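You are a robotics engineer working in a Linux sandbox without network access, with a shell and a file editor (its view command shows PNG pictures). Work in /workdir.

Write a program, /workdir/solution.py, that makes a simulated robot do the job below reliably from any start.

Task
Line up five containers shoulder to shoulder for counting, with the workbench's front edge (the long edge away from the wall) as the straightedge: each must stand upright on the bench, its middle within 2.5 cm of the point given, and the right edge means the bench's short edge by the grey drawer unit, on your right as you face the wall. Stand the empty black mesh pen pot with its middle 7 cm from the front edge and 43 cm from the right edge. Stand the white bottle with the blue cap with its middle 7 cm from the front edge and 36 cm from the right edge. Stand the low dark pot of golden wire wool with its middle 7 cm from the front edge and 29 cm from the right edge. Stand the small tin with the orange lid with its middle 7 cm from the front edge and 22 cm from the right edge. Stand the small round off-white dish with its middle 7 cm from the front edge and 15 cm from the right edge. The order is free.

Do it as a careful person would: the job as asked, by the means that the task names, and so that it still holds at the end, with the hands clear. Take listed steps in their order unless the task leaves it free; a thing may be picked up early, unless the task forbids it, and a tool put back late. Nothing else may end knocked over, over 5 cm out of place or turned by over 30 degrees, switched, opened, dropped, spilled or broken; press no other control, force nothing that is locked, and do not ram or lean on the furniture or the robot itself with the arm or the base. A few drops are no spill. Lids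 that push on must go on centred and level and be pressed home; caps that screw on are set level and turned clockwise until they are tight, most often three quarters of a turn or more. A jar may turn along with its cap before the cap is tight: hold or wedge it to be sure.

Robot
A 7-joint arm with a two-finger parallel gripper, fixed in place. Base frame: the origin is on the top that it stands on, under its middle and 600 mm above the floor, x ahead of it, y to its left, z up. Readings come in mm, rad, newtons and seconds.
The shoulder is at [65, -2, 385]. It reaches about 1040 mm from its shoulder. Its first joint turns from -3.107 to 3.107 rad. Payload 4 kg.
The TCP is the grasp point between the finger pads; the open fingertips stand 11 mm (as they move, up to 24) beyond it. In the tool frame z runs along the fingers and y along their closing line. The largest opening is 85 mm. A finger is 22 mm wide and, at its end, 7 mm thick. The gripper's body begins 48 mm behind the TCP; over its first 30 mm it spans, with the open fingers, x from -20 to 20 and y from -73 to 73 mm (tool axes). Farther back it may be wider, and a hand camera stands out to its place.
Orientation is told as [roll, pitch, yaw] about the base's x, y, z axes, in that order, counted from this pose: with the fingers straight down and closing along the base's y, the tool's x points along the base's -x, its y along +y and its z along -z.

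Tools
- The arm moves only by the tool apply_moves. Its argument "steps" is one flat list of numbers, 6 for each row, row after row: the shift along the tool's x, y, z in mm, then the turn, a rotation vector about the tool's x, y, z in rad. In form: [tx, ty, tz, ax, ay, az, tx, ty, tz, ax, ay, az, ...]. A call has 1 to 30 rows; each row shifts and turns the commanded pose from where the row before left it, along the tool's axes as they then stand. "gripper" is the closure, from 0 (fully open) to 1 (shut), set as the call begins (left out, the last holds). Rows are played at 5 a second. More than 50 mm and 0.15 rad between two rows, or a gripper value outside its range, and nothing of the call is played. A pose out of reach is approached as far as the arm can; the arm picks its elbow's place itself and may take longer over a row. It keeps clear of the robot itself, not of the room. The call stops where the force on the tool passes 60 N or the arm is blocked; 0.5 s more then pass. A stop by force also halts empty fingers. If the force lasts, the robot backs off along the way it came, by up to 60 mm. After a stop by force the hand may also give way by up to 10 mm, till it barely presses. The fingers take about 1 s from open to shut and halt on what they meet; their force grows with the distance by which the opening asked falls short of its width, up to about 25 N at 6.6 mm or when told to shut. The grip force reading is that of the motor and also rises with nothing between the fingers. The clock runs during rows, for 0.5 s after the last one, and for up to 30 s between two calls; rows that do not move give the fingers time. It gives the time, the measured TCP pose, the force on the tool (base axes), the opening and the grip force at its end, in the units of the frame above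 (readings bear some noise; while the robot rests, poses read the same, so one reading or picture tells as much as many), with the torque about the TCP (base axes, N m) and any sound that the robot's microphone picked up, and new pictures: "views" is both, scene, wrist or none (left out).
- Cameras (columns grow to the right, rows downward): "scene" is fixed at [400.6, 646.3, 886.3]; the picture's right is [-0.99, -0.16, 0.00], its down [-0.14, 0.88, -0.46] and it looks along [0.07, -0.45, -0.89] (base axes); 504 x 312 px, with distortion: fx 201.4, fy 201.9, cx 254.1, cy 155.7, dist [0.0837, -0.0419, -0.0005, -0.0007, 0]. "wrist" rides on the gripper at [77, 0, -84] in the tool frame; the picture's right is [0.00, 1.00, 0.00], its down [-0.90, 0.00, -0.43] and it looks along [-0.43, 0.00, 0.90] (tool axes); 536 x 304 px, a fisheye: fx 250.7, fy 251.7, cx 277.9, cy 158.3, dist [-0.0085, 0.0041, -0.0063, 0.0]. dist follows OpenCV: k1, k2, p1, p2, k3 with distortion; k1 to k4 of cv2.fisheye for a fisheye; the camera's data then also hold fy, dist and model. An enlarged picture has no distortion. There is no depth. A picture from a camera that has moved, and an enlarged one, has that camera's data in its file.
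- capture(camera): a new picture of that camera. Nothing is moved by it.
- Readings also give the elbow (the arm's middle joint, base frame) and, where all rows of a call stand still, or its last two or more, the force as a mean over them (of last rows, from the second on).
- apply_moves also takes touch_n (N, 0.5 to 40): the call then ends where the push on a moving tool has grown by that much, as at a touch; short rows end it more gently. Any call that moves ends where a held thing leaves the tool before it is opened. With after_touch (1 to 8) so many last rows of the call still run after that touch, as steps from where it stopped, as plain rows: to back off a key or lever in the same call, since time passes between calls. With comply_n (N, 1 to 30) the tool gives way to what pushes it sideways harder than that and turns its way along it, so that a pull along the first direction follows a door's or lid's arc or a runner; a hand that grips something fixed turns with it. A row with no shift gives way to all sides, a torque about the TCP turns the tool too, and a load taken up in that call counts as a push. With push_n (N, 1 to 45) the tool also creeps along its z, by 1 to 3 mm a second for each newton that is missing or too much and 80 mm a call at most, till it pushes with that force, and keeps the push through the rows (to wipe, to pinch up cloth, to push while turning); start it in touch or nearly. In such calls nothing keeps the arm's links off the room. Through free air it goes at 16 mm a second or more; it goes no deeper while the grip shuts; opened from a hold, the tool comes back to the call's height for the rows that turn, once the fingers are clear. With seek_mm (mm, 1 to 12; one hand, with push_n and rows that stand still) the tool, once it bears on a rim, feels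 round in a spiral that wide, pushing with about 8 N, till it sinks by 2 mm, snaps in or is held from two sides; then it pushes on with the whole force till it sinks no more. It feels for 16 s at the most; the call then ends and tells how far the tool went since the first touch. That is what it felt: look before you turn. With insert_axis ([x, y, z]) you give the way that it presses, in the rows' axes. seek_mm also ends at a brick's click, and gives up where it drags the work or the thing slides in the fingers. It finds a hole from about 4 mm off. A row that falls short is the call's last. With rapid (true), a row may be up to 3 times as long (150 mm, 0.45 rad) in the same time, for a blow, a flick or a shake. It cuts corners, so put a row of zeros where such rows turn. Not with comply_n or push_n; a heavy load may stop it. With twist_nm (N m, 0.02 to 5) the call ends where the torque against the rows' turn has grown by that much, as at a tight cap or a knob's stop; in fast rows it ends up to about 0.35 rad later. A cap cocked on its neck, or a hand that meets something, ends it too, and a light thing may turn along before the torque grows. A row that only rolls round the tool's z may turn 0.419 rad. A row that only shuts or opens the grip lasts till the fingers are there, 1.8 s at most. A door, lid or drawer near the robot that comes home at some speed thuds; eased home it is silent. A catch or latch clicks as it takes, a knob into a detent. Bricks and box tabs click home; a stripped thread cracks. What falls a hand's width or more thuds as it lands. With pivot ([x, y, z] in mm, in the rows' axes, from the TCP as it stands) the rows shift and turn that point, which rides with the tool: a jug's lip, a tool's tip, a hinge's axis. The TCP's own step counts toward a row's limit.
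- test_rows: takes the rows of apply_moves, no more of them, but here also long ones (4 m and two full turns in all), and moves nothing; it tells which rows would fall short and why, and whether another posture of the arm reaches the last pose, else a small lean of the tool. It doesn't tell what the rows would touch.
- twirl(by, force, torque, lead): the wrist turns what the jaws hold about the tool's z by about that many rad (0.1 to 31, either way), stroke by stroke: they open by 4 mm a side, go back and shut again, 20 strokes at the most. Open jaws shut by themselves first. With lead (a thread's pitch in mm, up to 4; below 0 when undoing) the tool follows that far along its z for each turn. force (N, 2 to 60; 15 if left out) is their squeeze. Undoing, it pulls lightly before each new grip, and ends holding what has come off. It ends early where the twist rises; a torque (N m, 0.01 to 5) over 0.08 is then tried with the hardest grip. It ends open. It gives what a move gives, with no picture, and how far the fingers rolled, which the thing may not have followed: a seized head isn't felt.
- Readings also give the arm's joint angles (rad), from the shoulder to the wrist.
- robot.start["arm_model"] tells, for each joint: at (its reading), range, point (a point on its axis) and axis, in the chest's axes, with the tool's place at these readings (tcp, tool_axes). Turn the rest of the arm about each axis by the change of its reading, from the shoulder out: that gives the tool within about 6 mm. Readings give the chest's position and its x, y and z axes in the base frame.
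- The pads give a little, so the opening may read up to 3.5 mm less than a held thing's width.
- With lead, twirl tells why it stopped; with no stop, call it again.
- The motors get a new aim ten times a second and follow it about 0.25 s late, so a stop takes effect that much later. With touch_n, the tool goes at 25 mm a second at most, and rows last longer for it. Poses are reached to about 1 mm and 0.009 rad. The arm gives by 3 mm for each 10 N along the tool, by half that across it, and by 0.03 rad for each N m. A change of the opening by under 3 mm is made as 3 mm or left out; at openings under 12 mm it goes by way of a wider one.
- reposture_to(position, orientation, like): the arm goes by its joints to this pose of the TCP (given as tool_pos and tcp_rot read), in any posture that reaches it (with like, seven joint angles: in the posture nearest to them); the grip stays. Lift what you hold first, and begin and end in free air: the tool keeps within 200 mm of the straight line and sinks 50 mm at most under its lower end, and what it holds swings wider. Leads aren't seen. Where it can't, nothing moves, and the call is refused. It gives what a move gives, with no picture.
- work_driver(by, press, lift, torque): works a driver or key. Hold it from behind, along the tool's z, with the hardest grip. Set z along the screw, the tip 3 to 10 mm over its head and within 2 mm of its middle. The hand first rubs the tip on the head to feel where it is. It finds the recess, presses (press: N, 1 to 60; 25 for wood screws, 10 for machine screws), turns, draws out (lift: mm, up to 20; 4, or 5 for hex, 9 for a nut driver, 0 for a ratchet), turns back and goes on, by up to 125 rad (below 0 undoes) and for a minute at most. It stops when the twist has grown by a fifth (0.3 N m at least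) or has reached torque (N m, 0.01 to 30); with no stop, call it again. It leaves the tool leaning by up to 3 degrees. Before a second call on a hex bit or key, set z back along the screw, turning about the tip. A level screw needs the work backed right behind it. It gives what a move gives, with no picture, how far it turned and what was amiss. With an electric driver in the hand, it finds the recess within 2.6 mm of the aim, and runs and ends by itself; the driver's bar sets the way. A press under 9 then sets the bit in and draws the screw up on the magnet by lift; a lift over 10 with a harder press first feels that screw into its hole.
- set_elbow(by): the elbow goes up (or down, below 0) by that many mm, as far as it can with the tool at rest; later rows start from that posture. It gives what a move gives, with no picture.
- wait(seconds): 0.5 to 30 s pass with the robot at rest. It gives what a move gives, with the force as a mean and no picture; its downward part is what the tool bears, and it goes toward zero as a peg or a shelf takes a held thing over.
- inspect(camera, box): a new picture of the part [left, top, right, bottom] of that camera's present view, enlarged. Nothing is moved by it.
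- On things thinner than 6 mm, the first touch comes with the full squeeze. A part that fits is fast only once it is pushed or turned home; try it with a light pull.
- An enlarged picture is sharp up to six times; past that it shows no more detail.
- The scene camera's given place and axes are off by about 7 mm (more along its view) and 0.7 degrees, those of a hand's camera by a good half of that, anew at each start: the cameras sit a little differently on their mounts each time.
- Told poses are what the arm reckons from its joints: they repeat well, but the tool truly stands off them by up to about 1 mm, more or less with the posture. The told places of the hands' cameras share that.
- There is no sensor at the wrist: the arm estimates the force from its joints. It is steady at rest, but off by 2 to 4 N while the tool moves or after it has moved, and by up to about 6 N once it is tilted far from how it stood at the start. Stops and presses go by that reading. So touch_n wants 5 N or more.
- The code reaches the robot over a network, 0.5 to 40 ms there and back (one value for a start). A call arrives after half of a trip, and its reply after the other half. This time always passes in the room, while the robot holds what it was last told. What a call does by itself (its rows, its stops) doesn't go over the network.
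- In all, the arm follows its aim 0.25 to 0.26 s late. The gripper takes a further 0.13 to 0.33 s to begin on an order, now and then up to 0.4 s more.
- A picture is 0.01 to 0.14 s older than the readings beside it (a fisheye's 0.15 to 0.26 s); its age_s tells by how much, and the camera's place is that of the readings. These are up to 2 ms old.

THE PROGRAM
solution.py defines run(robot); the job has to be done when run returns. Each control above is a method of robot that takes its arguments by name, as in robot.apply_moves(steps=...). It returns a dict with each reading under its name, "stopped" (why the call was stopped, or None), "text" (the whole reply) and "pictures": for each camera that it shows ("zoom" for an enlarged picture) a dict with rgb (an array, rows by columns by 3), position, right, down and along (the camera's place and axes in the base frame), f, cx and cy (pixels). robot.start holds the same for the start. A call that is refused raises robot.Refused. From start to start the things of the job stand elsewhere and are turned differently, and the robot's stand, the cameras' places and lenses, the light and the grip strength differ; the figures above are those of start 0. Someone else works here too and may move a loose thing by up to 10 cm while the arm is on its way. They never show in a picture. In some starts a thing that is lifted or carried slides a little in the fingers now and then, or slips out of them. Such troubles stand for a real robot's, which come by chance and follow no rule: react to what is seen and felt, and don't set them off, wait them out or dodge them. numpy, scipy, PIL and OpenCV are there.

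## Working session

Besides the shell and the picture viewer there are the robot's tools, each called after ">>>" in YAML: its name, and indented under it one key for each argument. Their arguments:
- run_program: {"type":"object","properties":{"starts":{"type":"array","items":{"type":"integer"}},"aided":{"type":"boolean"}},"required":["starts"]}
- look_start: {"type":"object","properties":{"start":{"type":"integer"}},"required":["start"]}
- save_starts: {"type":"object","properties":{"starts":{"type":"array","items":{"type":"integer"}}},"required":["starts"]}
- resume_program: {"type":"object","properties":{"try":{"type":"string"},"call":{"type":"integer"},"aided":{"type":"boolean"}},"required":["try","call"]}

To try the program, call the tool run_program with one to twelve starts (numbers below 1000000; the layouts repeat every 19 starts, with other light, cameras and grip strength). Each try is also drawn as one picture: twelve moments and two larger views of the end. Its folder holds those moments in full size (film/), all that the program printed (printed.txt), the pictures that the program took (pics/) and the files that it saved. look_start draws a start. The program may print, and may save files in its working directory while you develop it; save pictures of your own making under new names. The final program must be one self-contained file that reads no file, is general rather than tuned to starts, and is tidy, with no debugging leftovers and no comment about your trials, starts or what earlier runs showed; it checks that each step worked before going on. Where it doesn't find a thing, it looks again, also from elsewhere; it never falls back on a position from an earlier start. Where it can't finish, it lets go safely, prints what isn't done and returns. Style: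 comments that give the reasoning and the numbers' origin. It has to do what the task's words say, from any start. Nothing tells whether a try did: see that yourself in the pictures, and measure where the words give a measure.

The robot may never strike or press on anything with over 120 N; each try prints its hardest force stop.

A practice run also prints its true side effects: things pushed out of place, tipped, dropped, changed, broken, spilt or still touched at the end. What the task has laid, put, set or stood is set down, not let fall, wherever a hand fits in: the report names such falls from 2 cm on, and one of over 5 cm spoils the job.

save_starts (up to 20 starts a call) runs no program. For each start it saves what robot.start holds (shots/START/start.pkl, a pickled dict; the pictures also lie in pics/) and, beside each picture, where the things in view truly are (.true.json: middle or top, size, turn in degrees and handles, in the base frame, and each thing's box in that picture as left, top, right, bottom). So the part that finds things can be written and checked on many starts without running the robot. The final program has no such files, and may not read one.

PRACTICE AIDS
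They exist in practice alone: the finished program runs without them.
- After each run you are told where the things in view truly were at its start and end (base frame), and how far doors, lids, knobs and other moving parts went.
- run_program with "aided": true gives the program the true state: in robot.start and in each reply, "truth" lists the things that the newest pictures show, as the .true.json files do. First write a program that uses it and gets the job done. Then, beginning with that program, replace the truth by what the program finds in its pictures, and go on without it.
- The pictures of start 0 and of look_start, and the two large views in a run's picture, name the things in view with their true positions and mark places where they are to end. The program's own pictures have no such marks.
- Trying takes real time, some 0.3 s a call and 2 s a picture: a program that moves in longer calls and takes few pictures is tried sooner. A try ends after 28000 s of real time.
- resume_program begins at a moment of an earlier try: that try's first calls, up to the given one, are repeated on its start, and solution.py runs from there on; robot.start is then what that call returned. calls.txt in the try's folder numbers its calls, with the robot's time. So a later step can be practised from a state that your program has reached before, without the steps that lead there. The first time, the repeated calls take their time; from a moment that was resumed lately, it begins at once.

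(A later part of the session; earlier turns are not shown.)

View /workdir/pics/s0.png

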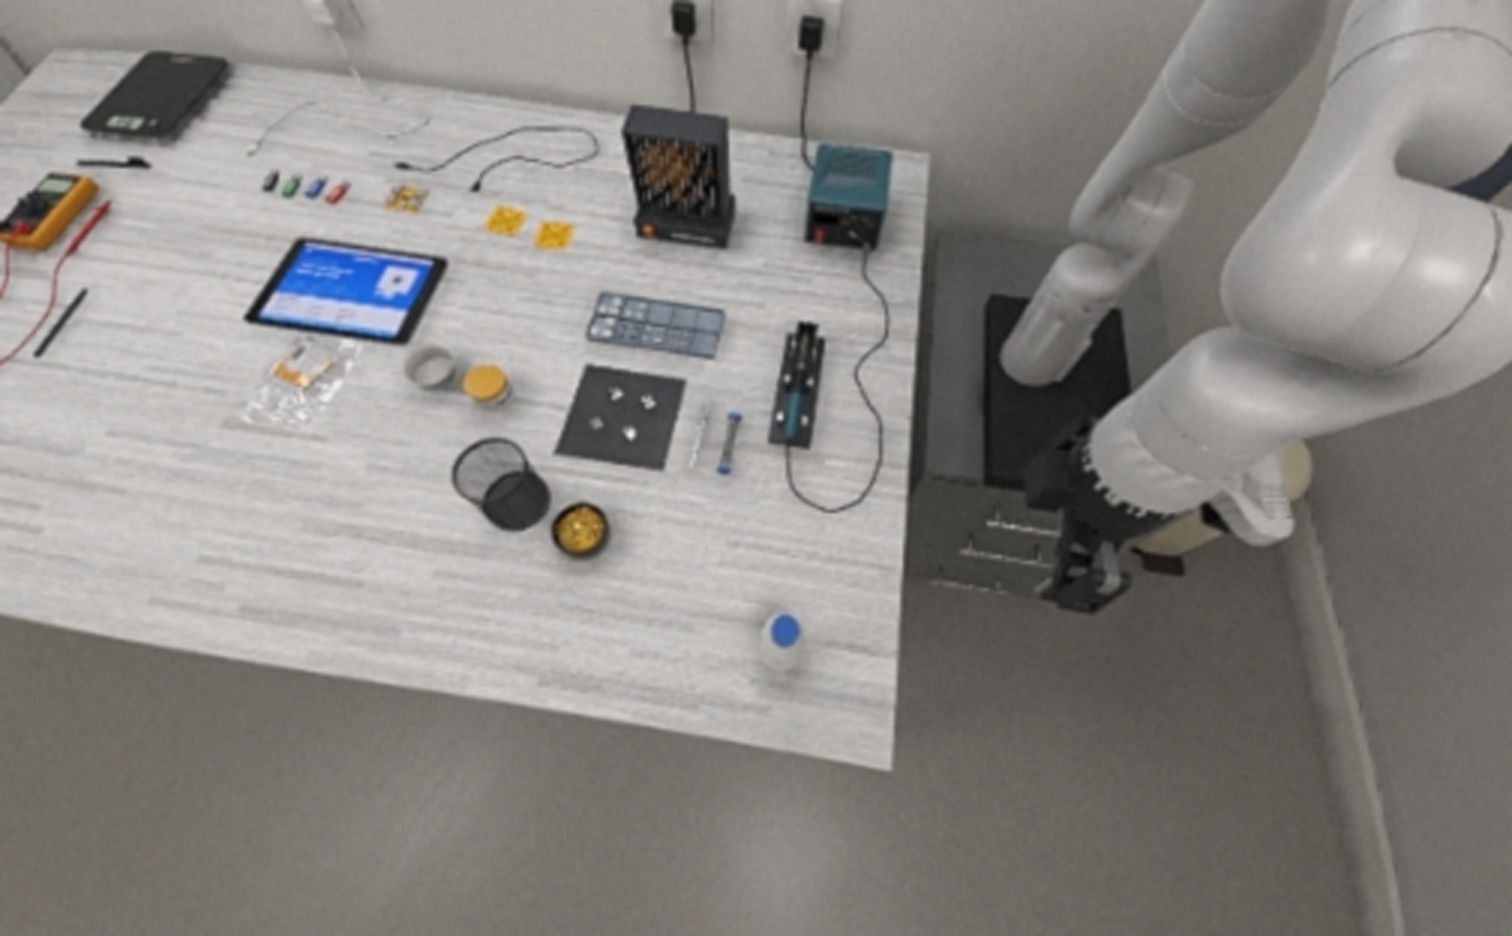

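View /workdir/pics/m0.png

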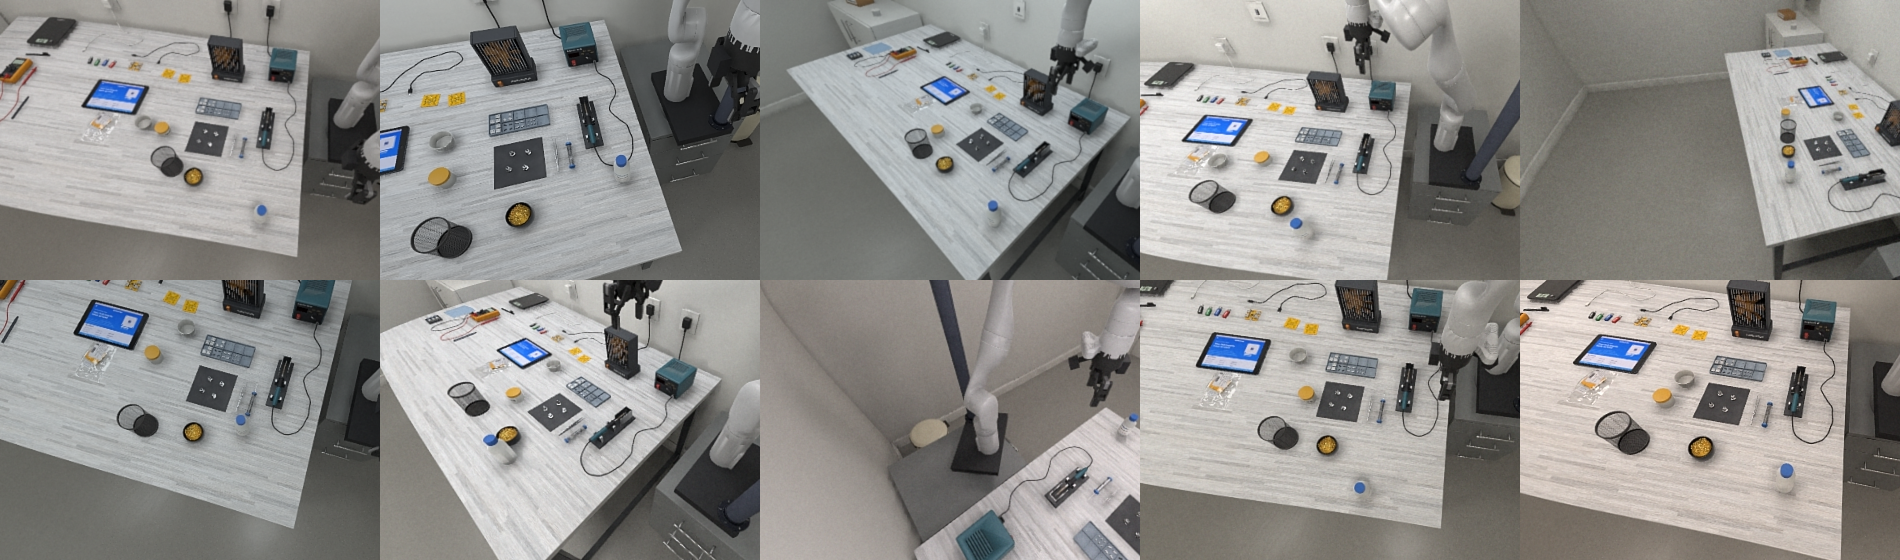

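```bash
cd /workdir; python3 -c "
import cv2,numpy as np
ims=[cv2.imread(f'/workdir/shots/{i}/pics/000_scene.png') for i in range(19)]
ims.append(ims[0]*0)
sel=[4,7,10,11,12,13,14,15,16,17,18,2]
cv2.imwrite('/workdir/pics/m1.png',np.vstack([np.hstack([ims[j] for j in sel[k:k+3]]) for k in range(0,12,3)]))
ims=[cv2.imread(f'/workdir/shots/{i}/pics/000_wrist.png') for i in range(19)]
sel=[1,2,3,4,6,7,8,10,13,14,16,18]
cv2.imwrite('/workdir/pics/m2.png',np.vstack([np.hstack([ims[j] for j in sel[k:k+3]]) for k in range(0,12,3)]))
"
```

```text
(no output)
```

View /workdir/pics/m1.png

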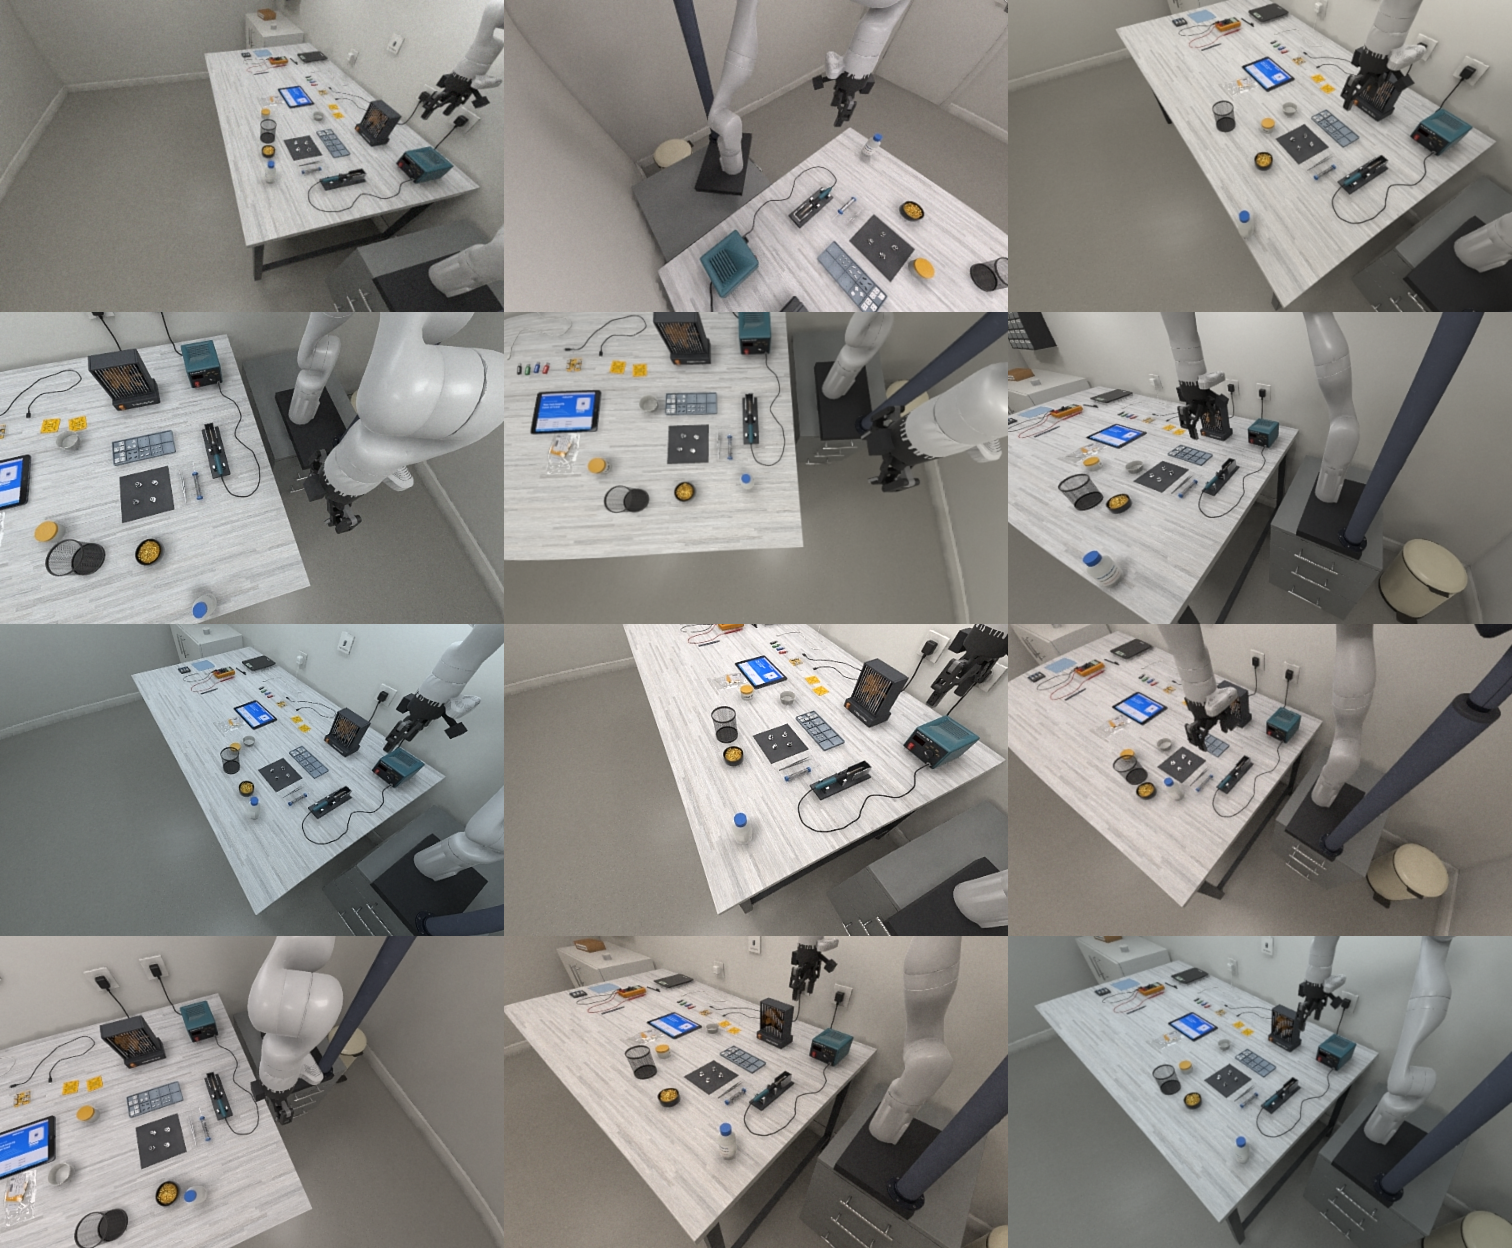

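View /workdir/pics/m2.png

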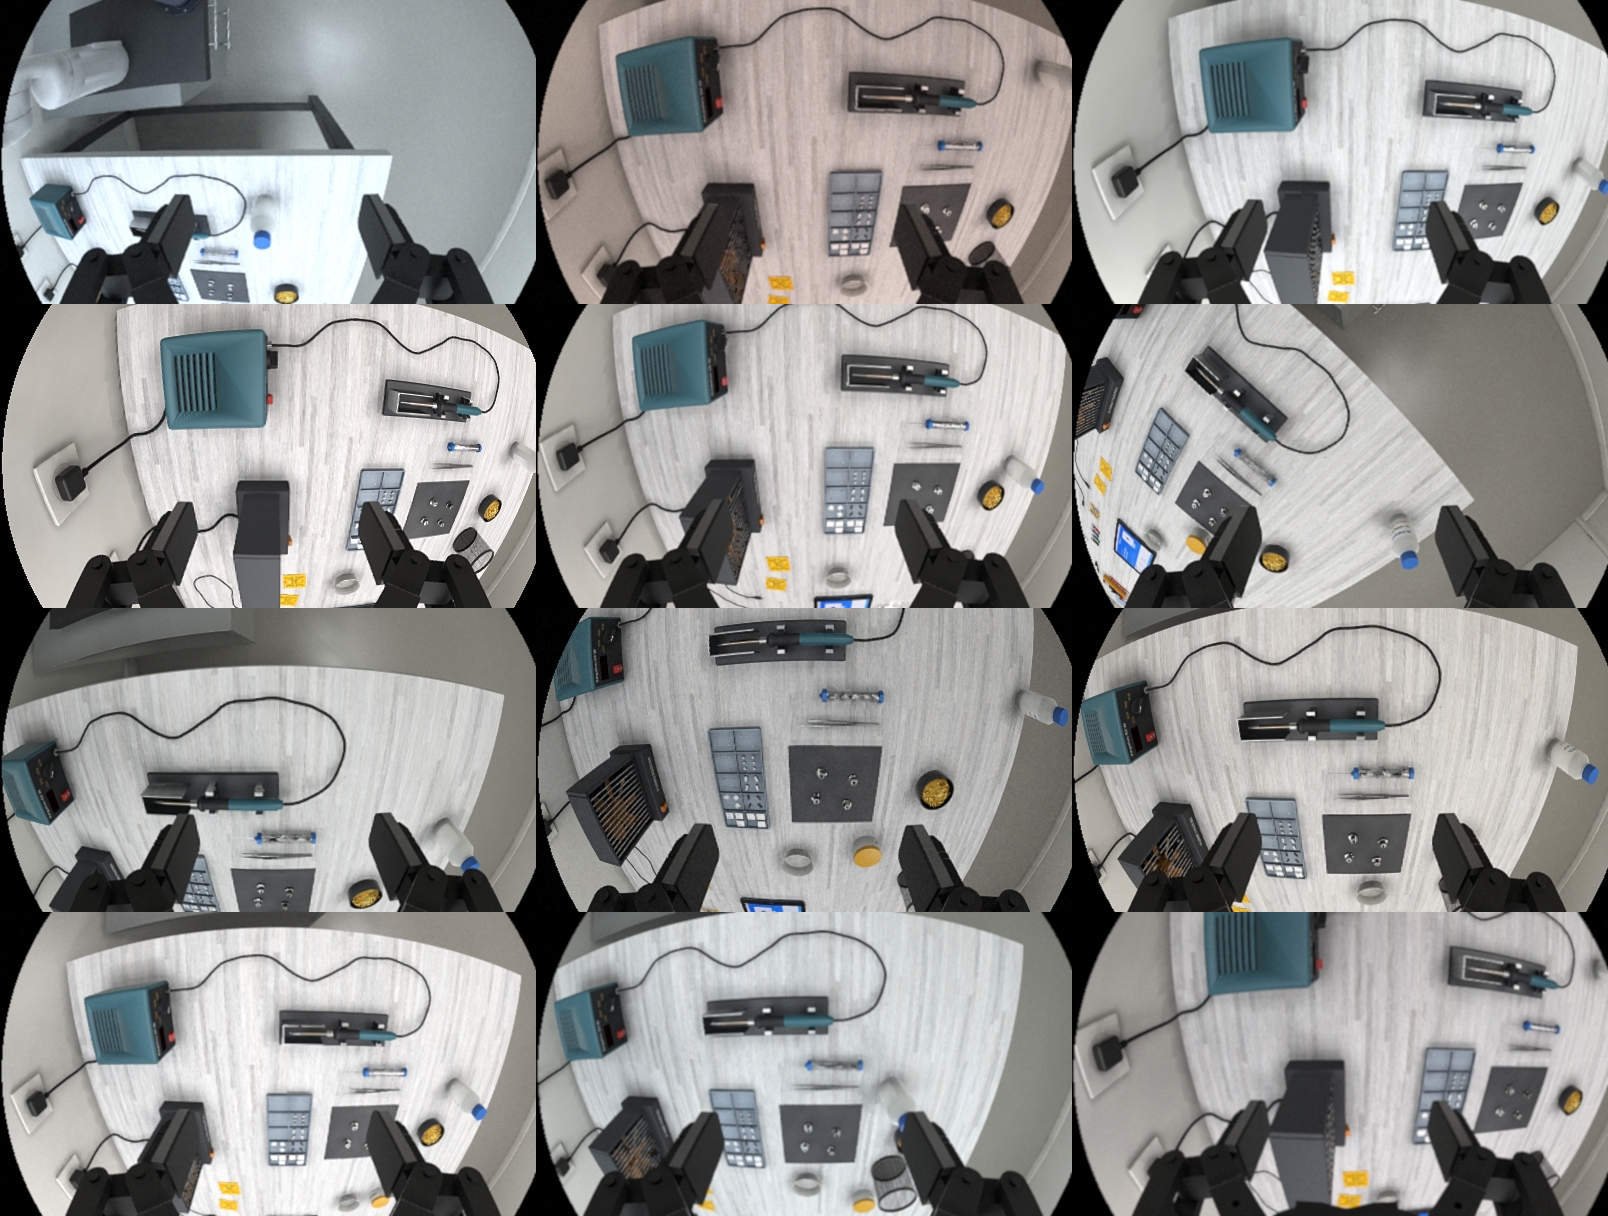

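>>> look_start:
  start: 7

```text
time_s: 0.0
tool_pos: [419.1, -0.3, 470.2]
tcp_rot: [0.0, -0.002, 0.002]
force: [0.0, 0.0, 0.0]
torque: [0.0, 0.0, 0.0]
gripper_width: 85.2
gripper_force: 0.1
joint angles: [-2.15, -0.543, -1.414, 1.513, -0.541, 1.7, -2.456]
elbow: [173.0, 192.0, 742.1]
chest position: [-0.0, -0.1, 384.7]
chest axes: [[1.0, 0.0, 0.0], [0.0, 1.0, 0.0], [0.0, 0.0, 1.0]]
pictures: runs/002_start7/pics/000_scene.png, runs/002_start7/pics/000_wrist.png
```

View /workdir/runs/002_start7/pics/000_scene.png

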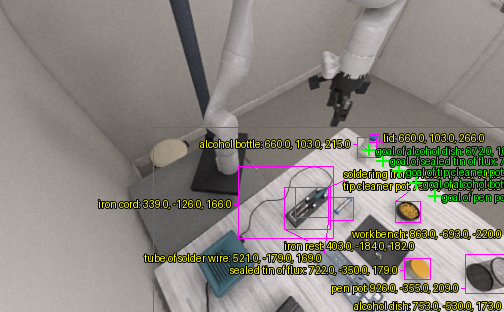

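```bash
cd /workdir; ls -R runs; python3 -c "
import pickle,json,numpy as np
names=['pen pot','alcohol bottle','tip cleaner pot','sealed tin of flux','alcohol dish']
allthings={}
for i in range(19):
    s=pickle.load(open(f'shots/{i}/start.pkl','rb'))
    t=json.load(open(f'shots/{i}/pics/000_scene.true.json'))['things']+json.load(open(f'shots/{i}/pics/000_wrist.true.json'))['things']
    d={x['name']:x for x in t}
    b=d['workbench']; a=np.radians(b['yaw']-180)
    ex=np.array([np.cos(a),np.sin(a)]); ey=np.array([-np.sin(a),np.cos(a)])
    corner=np.array(b['centre'][:2])-850*ex+500*ey
    f=lambda n:(int((np.array(d[n]['centre'][:2])-corner)@ex),int(-(np.array(d[n]['centre'][:2])-corner)@ey))
    print(i,corner.round(),b['yaw'],[f(n) for n in names],[int(np.hypot(*d[n]['centre'][:2])) for n in names], np.round(s['joint angles'],2))
    for n in d:
        if 'size' in d[n]: allthings.setdefault(n,(f(n),d[n]['size'],d[n]['foot_top_z']))
for n,v in allthings.items(): print(n,v)
"
```

```text
runs:
002_start7

runs/002_start7:
pics

runs/002_start7/pics:
000_scene.json
000_scene.png
000_wrist.json
000_wrist.png
0 [250. 620.] 180.0 [(497, 231), (136, 102), (400, 200), (582, 380), (672, 399)] [842, 646, 773, 865, 948] [ 1.24  0.34 -0.09  1.5   0.03  1.3   1.8 ]
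1 [250. 570.] 180.0 [(570, 180), (102, 246), (400, 200), (606, 370), (619, 505)] [908, 478, 747, 879, 871] [ 1.34  0.11 -0.01  1.52  0.    1.52  1.78]
2 [250. 620.] 180.0 [(539, 184), (88, 175), (400, 200), (580, 292), (587, 522)] [901, 558, 773, 892, 842] [ 2.13 -0.66  1.38  1.64  0.65  1.63  2.38]
3 [250. 620.] 180.0 [(626, 195), (284, 125), (400, 200), (563, 383), (736, 353)] [973, 728, 773, 846, 1021] [-2.34 -0.66 -1.32  1.55 -0.64  1.74 -2.18]
4 [300. 620.] 180.0 [(508, 229), (247, 161), (400, 200), (696, 272), (601, 563)] [897, 714, 816, 1055, 902] [ 0.38  0.37  0.96  1.39 -0.3   1.53 -2.58]
5 [250. 570.] 180.0 [(570, 180), (247, 261), (400, 200), (638, 436), (566, 580)] [908, 585, 747, 898, 816] [ 1.14  0.08 -0.01  1.52  0.    1.54  2.  ]
6 [250. 670.] 180.0 [(627, 192), (327, 155), (400, 200), (570, 320), (632, 545)] [998, 773, 802, 891, 890] [-0.56  0.37 -1.07  1.37  0.32  1.59  2.66]
7 [616. 262.] 135.0 [(655, 216), (143, 80), (400, 200), (507, 357), (656, 462)] [991, 667, 774, 802, 920] [-2.15 -0.54 -1.41  1.51 -0.54  1.7  -2.46]
8 [250. 670.] 180.0 [(551, 210), (251, 72), (400, 200), (517, 377), (598, 540)] [923, 780, 802, 821, 857] [ 0.82  0.24 -0.06  1.68  0.02  1.22  2.26]
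9 [250. 620.] 180.0 [(603, 191), (153, 148), (400, 200), (578, 346), (550, 443)] [954, 620, 773, 872, 819] [ 1.23  0.31 -0.02  1.43  0.01  1.4   1.88]
10 [250. 570.] 180.0 [(650, 176), (221, 19), (400, 200), (537, 311), (571, 447)] [982, 724, 747, 828, 830] [-0.13  0.5  -0.82  1.18  0.36  1.6   2.53]
11 [250. 570.] 180.0 [(563, 231), (275, 35), (400, 200), (652, 328), (613, 618)] [880, 749, 747, 933, 864] [ 1.14  0.3  -0.06  1.47  0.02  1.37  1.94]
12 [250. 620.] 180.0 [(570, 180), (183, 224), (400, 200), (693, 302), (542, 535)] [930, 586, 773, 995, 796] [ 1.38  0.22  0.07  1.4  -0.02  1.53  1.83]
13 [300. 620.] 180.0 [(521, 170), (201, 29), (400, 200), (692, 302), (527, 363)] [936, 774, 816, 1041, 866] [ 0.09  0.39 -0.59  1.4   0.22  1.41  2.46]
14 [250. 620.] 180.0 [(553, 206), (283, 168), (400, 200), (637, 274), (654, 363)] [903, 698, 773, 952, 939] [ 2.07 -0.52  1.23  1.63  0.48  1.68  2.31]
15 [300. 570.] 180.0 [(519, 221), (135, 120), (400, 200), (702, 385), (599, 525)] [890, 625, 791, 1018, 900] [ 0.53  0.29  1.    1.62 -0.25  1.37 -2.64]
16 [250. 620.] 180.0 [(500, 226), (292, 257), (400, 200), (601, 273), (534, 409)] [847, 652, 773, 919, 811] [ 0.25  0.26 -0.46  1.42  0.12  1.49  2.44]
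17 [250. 620.] 180.0 [(570, 180), (315, 162), (400, 200), (611, 555), (703, 380)] [930, 727, 773, 863, 982] [ 0.93  0.24 -0.06  1.6   0.02  1.31  2.14]
18 [250. 620.] 180.0 [(600, 225), (101, 191), (400, 200), (653, 338), (666, 614)] [937, 554, 773, 946, 916] [ 0.43  0.39  0.93  1.46 -0.31  1.46 -2.64]
pen pot ((497, 231), [80.0, 80.0, 98.0], [160.0, 258.0])
workbench ((850, 500), [1700.0, 1000.0, 760.0], [-600.0, 160.0])
alcohol bottle ((136, 102), [46.0, 46.0, 110.0], [160.0, 270.0])
tip cleaner pot ((400, 200), [68.0, 68.0, 30.0], [160.0, 190.0])
sealed tin of flux ((582, 380), [54.0, 54.0, 38.0], [160.0, 198.0])
alcohol dish ((672, 399), [66.0, 64.0, 25.0], [160.0, 185.0])
lid ((136, 102), [29.0, 29.0, 17.0], [257.0, 274.0])
soldering iron ((165, 455), [180.0, 21.0, 21.0], [183.0, 204.0])
tube of solder wire ((245, 378), [128.0, 20.0, 17.0], [160.0, 177.0])
iron rest ((165, 465), [190.0, 60.0, 44.0], [160.0, 204.0])
soldering station ((135, 810), [120.0, 130.0, 88.0], [160.0, 248.0])
fume fan ((390, 755), [150.0, 90.0, 172.0], [160.0, 332.0])
parts tray ((390, 540), [194.0, 88.0, 11.0], [160.0, 171.0])
soldering station plug ((230, 1008), [36.0, 40.0, 43.0], [310.0, 350.0])
fume fan plug ((430, 1008), [36.0, 40.0, 43.0], [310.0, 350.0])
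tweezers ((290, 374), [120.0, 5.0, 9.0], [160.0, 169.0])
magnetic post ((369, 403), [16.0, 16.0, 20.0], [163.0, 183.0])
steel holder plate ((400, 380), [150.0, 150.0, 3.0], [160.0, 163.0])
brass wool ((400, 200), [54.0, 54.0, 28.0], [164.0, 192.0])
usb-a socket ((458, 569), [16.0, 13.0, 6.0], [164.0, 170.0])
```

```bash
mkdir -p /workdir/dev; cd /workdir/dev; cat > kin0.py <<'EOF'
import numpy as np, pickle
from scipy.spatial.transform import Rotation as Rot
s=pickle.load(open('../shots/0/start.pkl','rb'))
m=s['arm_model']
def fk(q,m=m,s=s):
    R=np.eye(3);t=np.zeros(3);P=[];A=[]
    for qi,a0,p,a in zip(q,m['at'],np.array(m['point']),np.array(m['axis'])):
        a=a/np.linalg.norm(a)
        P.append(R@p+t);A.append(R@a)
        Ri=Rot.from_rotvec(a*(qi-a0)).as_matrix()
        t=t+R@(p-Ri@p);R=R@Ri
    return R@np.array(m['tcp'])+t+s['chest position'],R@np.array(m['tool_axes']).T,np.array(P)+s['chest position'],np.array(A)
np.set_printoptions(precision=3,suppress=True)
for i in [0,2,3,7]:
    s=pickle.load(open(f'../shots/{i}/start.pkl','rb'));m=s['arm_model']
    p,R,P,A=fk(np.zeros(7),m,s);print(p,R,P,A,sep='\n') if i==0 else print(p,R.ravel())
p,R,P,A=fk([0,0.5,0,1.2,0,1.0,0],m,s);print(p,R)
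EOF
python3 kin0.py
```

```text
[  59.881    1.386 1429.487]
[[-1. -0. -0.]
 [ 0. -1.  0.]
 [-0.  0.  1.]]
[[  59.9      0.     256.6  ]
 [  59.946   -5.376  384.9  ]
 [  59.921  -11.711  595.278]
 [  59.932   -5.406  805.674]
 [  59.92     1.043 1014.011]
 [  59.94     1.178 1119.987]
 [  59.932    1.338 1287.387]]
[[ 0.  0.  1.]
 [ 0.  1.  0.]
 [-0. -0. -1.]
 [ 0.  1. -0.]
 [ 0. -0. -1.]
 [ 0.  1. -0.]
 [ 0. -0. -1.]]
[  60.279    1.591 1429.403] [-1.  0.  0. -0. -1.  0.  0.  0.  1.]
[  60.201    1.27  1429.256] [-1. -0.  0.  0. -1.  0.  0.  0.  1.]
[  59.891    1.245 1429.348] [-1.  0. -0. -0. -1.  0. -0.  0.  1.]
[705.898   1.19  433.74 ] [[ 0.904 -0.     0.427]
 [ 0.    -1.    -0.   ]
 [ 0.427  0.    -0.904]]
```

```bash
cd /workdir; cat > dev/base.py <<'EOF'
import numpy as np, cv2, pickle
from scipy.spatial.transform import Rotation as Rot
DOWN=np.diag([-1.,1.,-1.])
def rot(v): return Rot.from_rotvec(v).as_matrix()
def tool_axes(az,tilt):
    return rot([0,0,az])@rot([0,-tilt,0])@np.diag([1.,-1.,-1.])
def pose_of(r):
    return np.array(r['tool_pos'],float),Rot.from_euler('xyz',r['tcp_rot']).as_matrix()@DOWN
def rpy(R): return Rot.from_matrix(R@DOWN).as_euler('xyz')
SH=np.array([60.,0,385.]);L1=420.8;L2=314.3;L3=309.5
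def posture(p,R):
    w=p-L3*R[:,2]-SH;d=np.linalg.norm(w)
    if d>L1+L2: return None
    q1=np.arctan2(w[1],w[0]);q4=np.arccos((d*d-L1*L1-L2*L2)/(2*L1*L2))
    q2=np.arccos(w[2]/d)-np.arctan2(L2*np.sin(q4),L1+L2*np.cos(q4))
    M=(rot([0,0,q1])@rot([0,q2+q4,0])).T@R@np.diag([-1.,-1,1])
    a,b,c=Rot.from_matrix(M).as_euler('ZYZ')
    if abs(a)>np.pi/2: a-=np.sign(a)*np.pi;b=-b;c-=np.sign(c)*np.pi
    return np.array([q1,q2,0,q4,-a,b,-c])
def rows_to(p0,R0,p1,R1,step=45.,turn=0.14):
    rv=Rot.from_matrix(R0.T@R1).as_rotvec()
    n=int(max(1,np.ceil(np.linalg.norm(p1-p0)/step),np.ceil(np.linalg.norm(rv)/turn)))
    out=[];R=R0
    for i in range(n):
        out.append(list(R.T@(p1-p0)/n)+list(rv/n));R=R@rot(rv/n)
    return out
class Arm:
    def __init__(s,robot): s.r=robot;s.last=robot.start
    def go(s,p,R,**k):
        rows=rows_to(*pose_of(s.last),np.array(p,float),R)
        s.last=s.r.apply_moves(steps=[float(x) for r in rows for x in r],**k)
        pp,RR=pose_of(s.last)
        print('go',np.round(p),'err',np.round(pp-p,1),np.round(Rot.from_matrix(RR@R.T).as_rotvec(),3),s.last['stopped'],np.round(s.last['joint angles'],2),s.last['time_s'],s.last['force'],s.last['gripper_width'])
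        return s.last
    def repost(s,p,R):
        q=posture(np.array(p,float),R)
        s.last=s.r.reposture_to(position=[float(x) for x in p],orientation=[float(x) for x in rpy(R)],like=[float(x) for x in q])
        print(np.round(q,2),s.last['text'])
EOF
cat dev/base.py > solution.py; cat >> solution.py <<'EOF'
def run(robot):
    a=Arm(robot);T={t['name']:t for t in robot.start['truth']}
    log=[]
    def keep(r): log.append({k:v for k,v in r.items()})
    a.repost([480,200,520],tool_axes(0.4,0.6))
    keep(robot.capture(camera='wrist'));keep(robot.capture(camera='scene'))
    for n in ['pen pot','alcohol bottle','tip cleaner pot','sealed tin of flux','alcohol dish']:
        c=np.array(T[n]['centre']);az=np.arctan2(c[1],c[0]-60)
        R=tool_axes(az,1.2)
        p=c-R[:,2]*150+[0,0,90]
        if n=='alcohol bottle': R=tool_axes(az,0.9);p=c-R[:,2]*130+[0,0,70]
        keep(a.go(p,R,views='both'))
        r=robot.inspect(camera='wrist',box=[190,70,370,250]);keep(r)
        print(r['text'],{k:v for k,v in r['pictures']['zoom'].items() if k!='rgb'},r['pictures']['zoom']['rgb'].shape)
    r=robot.inspect(camera='scene',box=[100,60,260,200]);keep(r)
    print(robot.test_rows(steps=[0,0,400,0,0,0]))
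    pickle.dump(log,open('log.pkl','wb'))
EOF
cd dev; python3 -c "
from base import *
exec(open('kin0.py').read().split('np.set_print')[0])
for az,t,p in [(0.3,0.6,[480,200,520]),(0,1.1,[470,550,190]),(1.2,0.2,[470,550,190])]:
    R=tool_axes(az,t);q=posture(np.array(p,float),R);pp,RR,_,_=fk(q);print(q.round(2),pp.round(),np.abs(RR-R).max())
"
```

```text
[ 0.53 -0.05  0.    1.71  0.17  0.89 -0.3 ] [479. 201. 520.] 6.045711575630719e-05
[ 1.33  1.09  0.    1.39  1.44  1.06 -2.39] [469. 550. 190.] 9.259898248073198e-05
[ 0.9   0.95  0.    1.06 -0.07  0.94  0.33] [469. 551. 190.] 0.0001002463778144308
```

>>> run_program:
  starts: [0]
  aided: true

```text
start 0: the program ran to its end; ended at 16 s after 15 calls; force stops 0; side effects: none; picture: runs/003_start0/film.png
truly, at the start (base frame, mm): pen pot middle [747.0, 389.0, 209.0], turned -9.0 degrees; workbench middle [1100.0, 120.0, -220.0], turned 180.0 degrees; alcohol bottle middle [386.0, 518.0, 215.0], turned 0.0 degrees; tip cleaner pot middle [650.0, 420.0, 175.0], turned 180.0 degrees; sealed tin of flux middle [832.0, 240.0, 179.0], turned -88.0 degrees; alcohol dish middle [922.0, 221.0, 173.0], turned -160.0 degrees; lid middle [386.0, 518.0, 266.0], turned 0.0 degrees; iron cord middle [329.0, 151.0, 166.0]; soldering iron middle [415.0, 165.0, 194.0], turned -90.0 degrees; tube of solder wire middle [495.0, 242.0, 169.0], turned -90.0 degrees; iron rest middle [415.0, 155.0, 182.0], turned -90.0 degrees
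truly, at the end (base frame, mm): pen pot middle [747.0, 389.0, 209.0], turned -9.0 degrees; workbench middle [1100.0, 120.0, -220.0], turned 180.0 degrees; alcohol bottle middle [386.0, 518.0, 215.0], turned 0.0 degrees; tip cleaner pot middle [650.0, 420.0, 175.0], turned 180.0 degrees; sealed tin of flux middle [832.0, 240.0, 179.0], turned -88.0 degrees; alcohol dish middle [922.0, 221.0, 173.0], turned -160.0 degrees; usb-a socket middle [725.0, 110.0, 167.0], turned -87.0 degrees; usb-a socket middle [708.0, 110.0, 167.0], turned -91.0 degrees; magnetic post middle [668.0, 210.0, 173.0], turned 180.0 degrees; usb-a socket middle [707.0, 92.0, 167.0], turned -87.0 degrees; magnetic post middle [680.0, 262.0, 173.0], turned 180.0 degrees; usb-a socket middle [725.0, 69.0, 167.0], turned -90.0 degrees; usb-a socket middle [707.0, 69.0, 167.0], turned -88.0 degrees; steel holder plate middle [650.0, 240.0, 162.0], turned 180.0 degrees; usb-c socket middle [687.0, 68.0, 166.0], turned -146.0 degrees; usb-a socket middle [708.0, 51.0, 167.0], turned -90.0 degrees
truly, parts that move: tweezers leaf turns from 0 (shut) to 4 (open) degrees: -0 at the start, -0 to -0 on the way, -0 at the end; fan rotor turns from 0 (shut) to 360 (open) degrees: -0 at the start, -0 to -0 on the way, -0 at the end; tablet home key slides from 0 (shut) to 1 (open) mm: -0 at the start, -0 to -0 on the way, -0 at the end
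eaches the last pose from here)', 'would fall short': 'row 1 (row 1: joint 4 at its end (1 is at the shoulder); short by 109.0 mm and 0.0 rad; no clear posture reaches the last pose from here)', 'truth': [{'name': 'pen pot', 'centre': [747.0, 389.0, 209.0], 'size': [80.0, 80.0, 98.0], 'yaw': -9.0, 'tilt': 0, 'foot_top_z': [160.0, 258.0]}, {'name': 'workbench', 'centre': [1100.0, 120.0, -220.0], 'size': [1700.0, 1000.0, 760.0], 'yaw': 180.0, 'tilt': 0, 'foot_top_z': [-600.0, 160.0]}, {'name': 'alcohol bottle', 'centre': [386.0, 518.0, 215.0], 'size': [46.0, 46.0, 110.0], 'yaw': 0.0, 'tilt': 0, 'foot_top_z': [160.0, 270.0]}, {'name': 'tip cleaner pot', 'centre': [650.0, 420.0, 175.0], 'size': [68.0, 68.0, 30.0], 'yaw': 180.0, 'tilt': 0, 'foot_top_z': [160.0, 190.0]}, {'name': 'sealed tin of flux', 'centre': [832.0, 240.0, 179.0], 'size': [54.0, 54.0, 38.0], 'yaw': -88.0, 'tilt': 0, 'foot_top_z': [160.0, 198.0]}, {'name': 'alcohol dish', 'centre': [922.0, 221.0, 173.0], 'size': [66.0, 64.0, 25.0], 'yaw': -160.0, 'tilt': 0, 'foot_top_z': [160.0, 185.0]}, {'name': 'usb-a socket', 'centre': [725.0, 110.0, 167.0], 'size': [16.0, 13.0, 6.0], 'yaw': -87.0, 'tilt': 0, 'foot_top_z': [164.0, 170.0]}, {'name': 'usb-a socket', 'centre': [708.0, 110.0, 167.0], 'size': [16.0, 13.0, 6.0], 'yaw': -91.0, 'tilt': 0, 'foot_top_z': [164.0, 170.0]}, {'name': 'magnetic post', 'centre': [668.0, 210.0, 173.0], 'size': [16.0, 16.0, 20.0], 'yaw': 180.0, 'tilt': 0, 'foot_top_z': [163.0, 183.0]}, {'name': 'usb-a socket', 'centre': [707.0, 92.0, 167.0], 'size': [16.0, 13.0, 6.0], 'yaw': -87.0, 'tilt': 0, 'foot_top_z': [164.0, 170.0]}, {'name': 'magnetic post', 'centre': [680.0, 262.0, 173.0], 'size': [16.0, 16.0, 20.0], 'yaw': 180.0, 'tilt': 0, 'foot_top_z': [163.0, 183.0]}, {'name': 'usb-a socket', 'centre':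 [725.0, 69.0, 167.0], 'size': [16.0, 13.0, 6.0], 'yaw': -90.0, 'tilt': 0, 'foot_top_z': [164.0, 170.0]}, {'name': 'usb-a socket', 'centre': [707.0, 69.0, 167.0], 'size': [16.0, 13.0, 6.0], 'yaw': -88.0, 'tilt': 0, 'foot_top_z': [164.0, 170.0]}, {'name': 'steel holder plate', 'centre': [650.0, 240.0, 162.0], 'size': [150.0, 150.0, 3.0], 'yaw': 180.0, 'tilt': 0, 'foot_top_z': [160.0, 163.0]}, {'name': 'usb-c socket', 'centre': [687.0, 68.0, 166.0], 'size': [8.0, 9.0, 3.0], 'yaw': -146.0, 'tilt': 0, 'foot_top_z': [164.0, 167.0]}, {'name': 'usb-a socket', 'centre': [708.0, 51.0, 167.0], 'size': [16.0, 13.0, 6.0], 'yaw': -90.0, 'tilt': 0, 'foot_top_z': [164.0, 170.0]}], 'pictures': {}}
```

```bash
cd /workdir/runs/003_start0; ls . pics film; cut -c1-420 printed.txt | head -50; cat calls.txt | cut -c1-150
```

```text
.:
calls.txt
film
film.png
log.pkl
pics
printed.txt
solution.py

film:
00_0s.png
01_6s.png
02_6s.png
03_6s.png
04_8s.png
05_11s.png
06_11s.png
07_13s.png
08_15s.png
09_16s.png
10_16s.png
11_16s.png

pics:
000_scene.json
000_scene.png
000_wrist.json
000_wrist.png
003_wrist.json
003_wrist.png
004_scene.json
004_scene.png
005_scene.json
005_scene.png
005_wrist.json
005_wrist.png
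006_zoom.json
006_zoom.png
007_scene.json
007_scene.png
007_wrist.json
007_wrist.png
008_zoom.json
008_zoom.png
009_scene.json
009_scene.png
009_wrist.json
009_wrist.png
010_zoom.json
010_zoom.png
011_scene.json
011_scene.png
011_wrist.json
011_wrist.png
012_zoom.json
012_zoom.png
013_scene.json
013_scene.png
013_wrist.json
013_wrist.png
014_zoom.json
014_zoom.png
015_zoom.json
015_zoom.png
[ 0.47 -0.05  0.    1.72  0.05  0.88 -0.09] time_s: 6.2
tool_pos: [480.5, 199.6, 520.1]
tcp_rot: [0.004, 0.595, -2.74]
force: [-0.2, -0.6, 1.2]
torque: [0.1, 0.15, 0.3]
gripper_width: 85.0
gripper_force: 0.0
joint angles: [0.442, -0.049, -0.023, 1.712, 0.049, 0.885, -0.084]
elbow: [43.0, -13.9, 805.0]
chest position: [-0.1, 0.0, 384.9]
chest axes: [[1.0, 0.0, 0.0], [0.0, 1.0, 0.0], [0.0, 0.0, 1.0]]
go [625. 320. 353.] err [-0.2  0.9  1.6] [ 0.    -0.002  0.003] None [ 0.69  0.55  0.24  2.13  0.12 -0.73 -0.19] 8.5 [1.1, 0.3, 3.0] 85.0
2.71 times; it has an f, cx and cy of its own {'position': array([579.3, 294.9, 456.4]), 'right': array([ 4.967e-01, -8.680e-01,  7.000e-04]), 'down': array([-0.6312, -0.3617, -0.6861]), 'along': array([ 0.5957,  0.3404, -0.7274]), 'f': 678.5, 'cx': 260.9, 'cy': 262.1, 'age_s': 0.172} (536, 536, 3)
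go [332. 432. 366.] err [-0.6  1.4 -0.8] [ 0.004 -0.001 -0.001] None [ 1.04  0.16  0.04  2.29  0.05 -0.22 -0.05] 10.6 [1.3, -0.5, 1.7] 85.0
2.71 times; it has an f, cx and cy of its own {'position': array([320.2, 416.2, 477.5]), 'right': array([ 0.847 , -0.5316, -0.0025]), 'down': array([-0.4774, -0.7586, -0.4434]), 'along': array([ 0.2338,  0.3767, -0.8963]), 'f': 678.5, 'cx': 260.9, 'cy': 262.1, 'age_s': 0.191} (536, 536, 3)
go [536. 339. 319.] err [ 0.5 -1.  -0.1] [ 0.001 -0.001  0.006] None [ 0.76  0.57  0.2   2.36  0.09 -0.99 -0.14] 12.6 [1.0, 1.1, 2.5] 85.0
2.71 times; it has an f, cx and cy of its own {'position': array([494. , 307.3, 421.4]), 'right': array([ 5.846e-01, -8.113e-01,  3.000e-04]), 'down': array([-0.5908, -0.4259, -0.6853]), 'along': array([ 0.5561,  0.4004, -0.7283]), 'f': 678.5, 'cx': 260.9, 'cy': 262.1, 'age_s': 0.177} (536, 536, 3)
go [698. 198. 323.] err [-1.   0.1  0.6] [ 0.002 -0.001 -0.004] None [ 0.52  0.65  0.31  2.09  0.12 -0.79 -0.25] 14.9 [1.5, -0.6, 2.0] 85.0
2.71 times; it has an f, cx and cy of its own {'position': array([647.7, 182.9, 426.3]), 'right': array([ 0.2926, -0.9563, -0.0013]), 'down': array([-0.6958, -0.212 , -0.6863]), 'along': array([ 0.656 ,  0.2017, -0.7273]), 'f': 678.5, 'cx': 260.9, 'cy': 262.1, 'age_s': 0.163} (536, 536, 3)
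go [787. 186. 317.] err [ 0.1  0.3 -0.7] [ 0.002 -0.002 -0.003] None [ 0.45  0.77  0.3   1.81  0.16 -0.63 -0.32] 16.3 [1.0, 0.2, 2.6] 85.0
2.71 times; it has an f, cx and cy of its own {'position': array([735.8, 173.2, 418.6]), 'right': array([ 0.2477, -0.9688, -0.0016]), 'down': array([-0.7047, -0.179 , -0.6866]), 'along': array([ 0.6649,  0.1713, -0.727 ]), 'f': 678.5, 'cx': 260.9, 'cy': 262.1, 'age_s': 0.181} (536, 536, 3)
{'stopped': None, 'text': 'would fall short: row 1 (row 1: joint 4 at its end (1 is at the shoulder); short by 109.0 mm and 0.0 rad; no clear posture reaches the last pose from here)', 'would fall short': 'row 1 (row 1: joint 4 at its end (1 is at the shoulder); short by 109.0 mm and 0.0 rad; no clear posture reaches the last pose from here)', 'truth': [{'name': 'pen pot', 'centre': [747.0, 389.0, 209.0], 'size': [80
1 6.2 s reposture_to
2 6.2 s capture
3 6.3 s capture
4 8.5 s apply_moves
5 8.5 s inspect
6 10.6 s apply_moves
7 10.7 s inspect
8 12.6 s apply_moves
9 12.6 s inspect
10 14.9 s apply_moves
11 15.0 s inspect
12 16.3 s apply_moves
13 16.3 s inspect
14 16.4 s inspect
15 16.4 s test_rows
```

View /workdir/runs/003_start0/film.png

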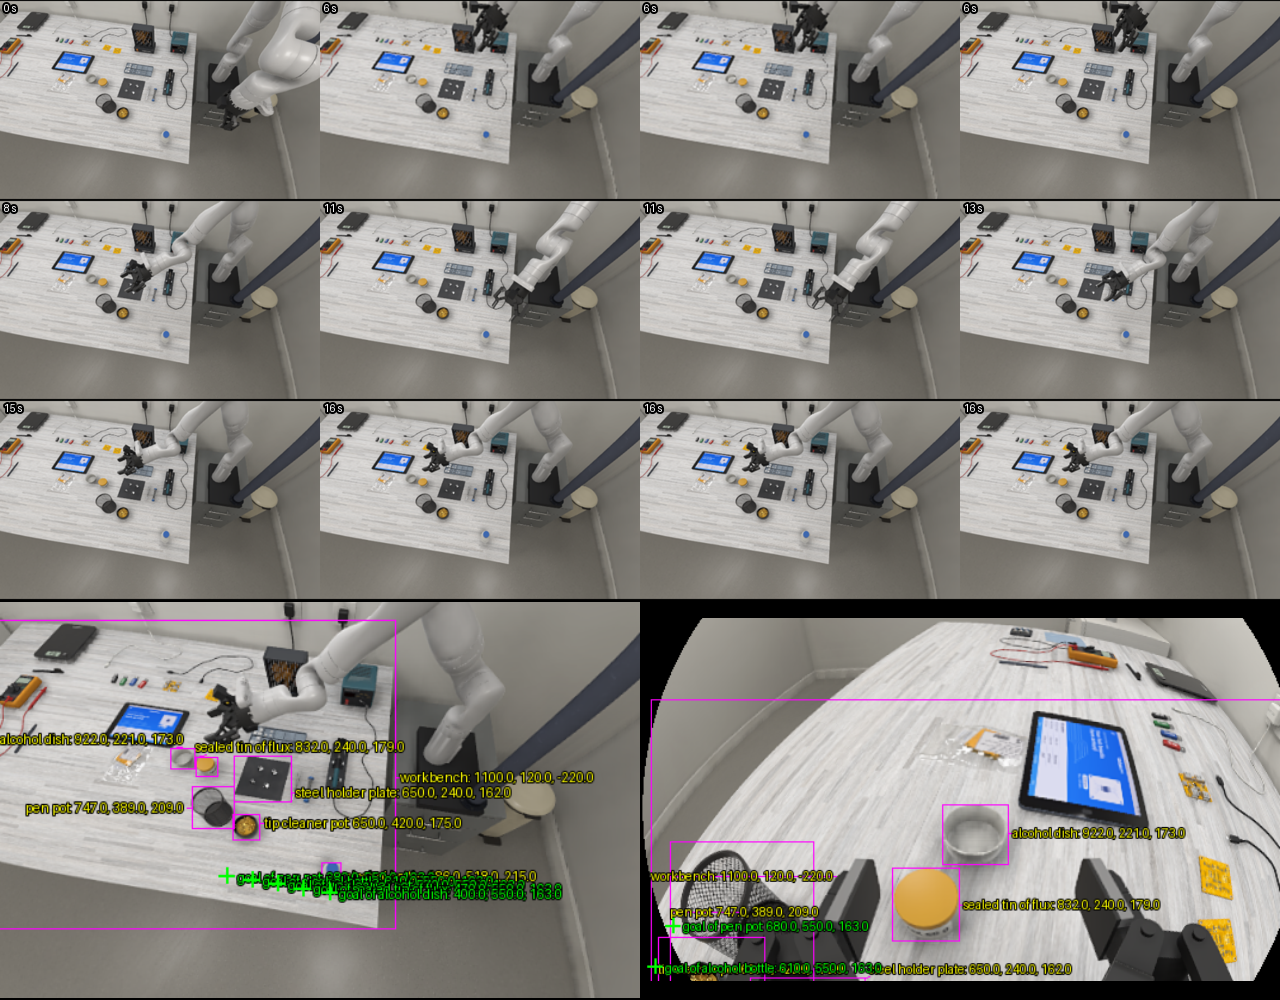

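```bash
cd /workdir/runs/003_start0/pics; python3 -c "
import cv2,numpy as np
ims=[cv2.imread(f'{i:03d}_zoom.png') for i in (6,8,10,12,14,15)]
ims=[cv2.resize(i,(536,536)) if i.shape[:2]!=(536,536) else i for i in ims]
cv2.imwrite('/workdir/pics/z.png',np.vstack([np.hstack(ims[:3]),np.hstack(ims[3:])]))
cv2.imwrite('/workdir/pics/w.png',cv2.resize(cv2.imread('003_wrist.png'),None,fx=2,fy=2,interpolation=cv2.INTER_CUBIC))
"
```

```text
(no output)
```

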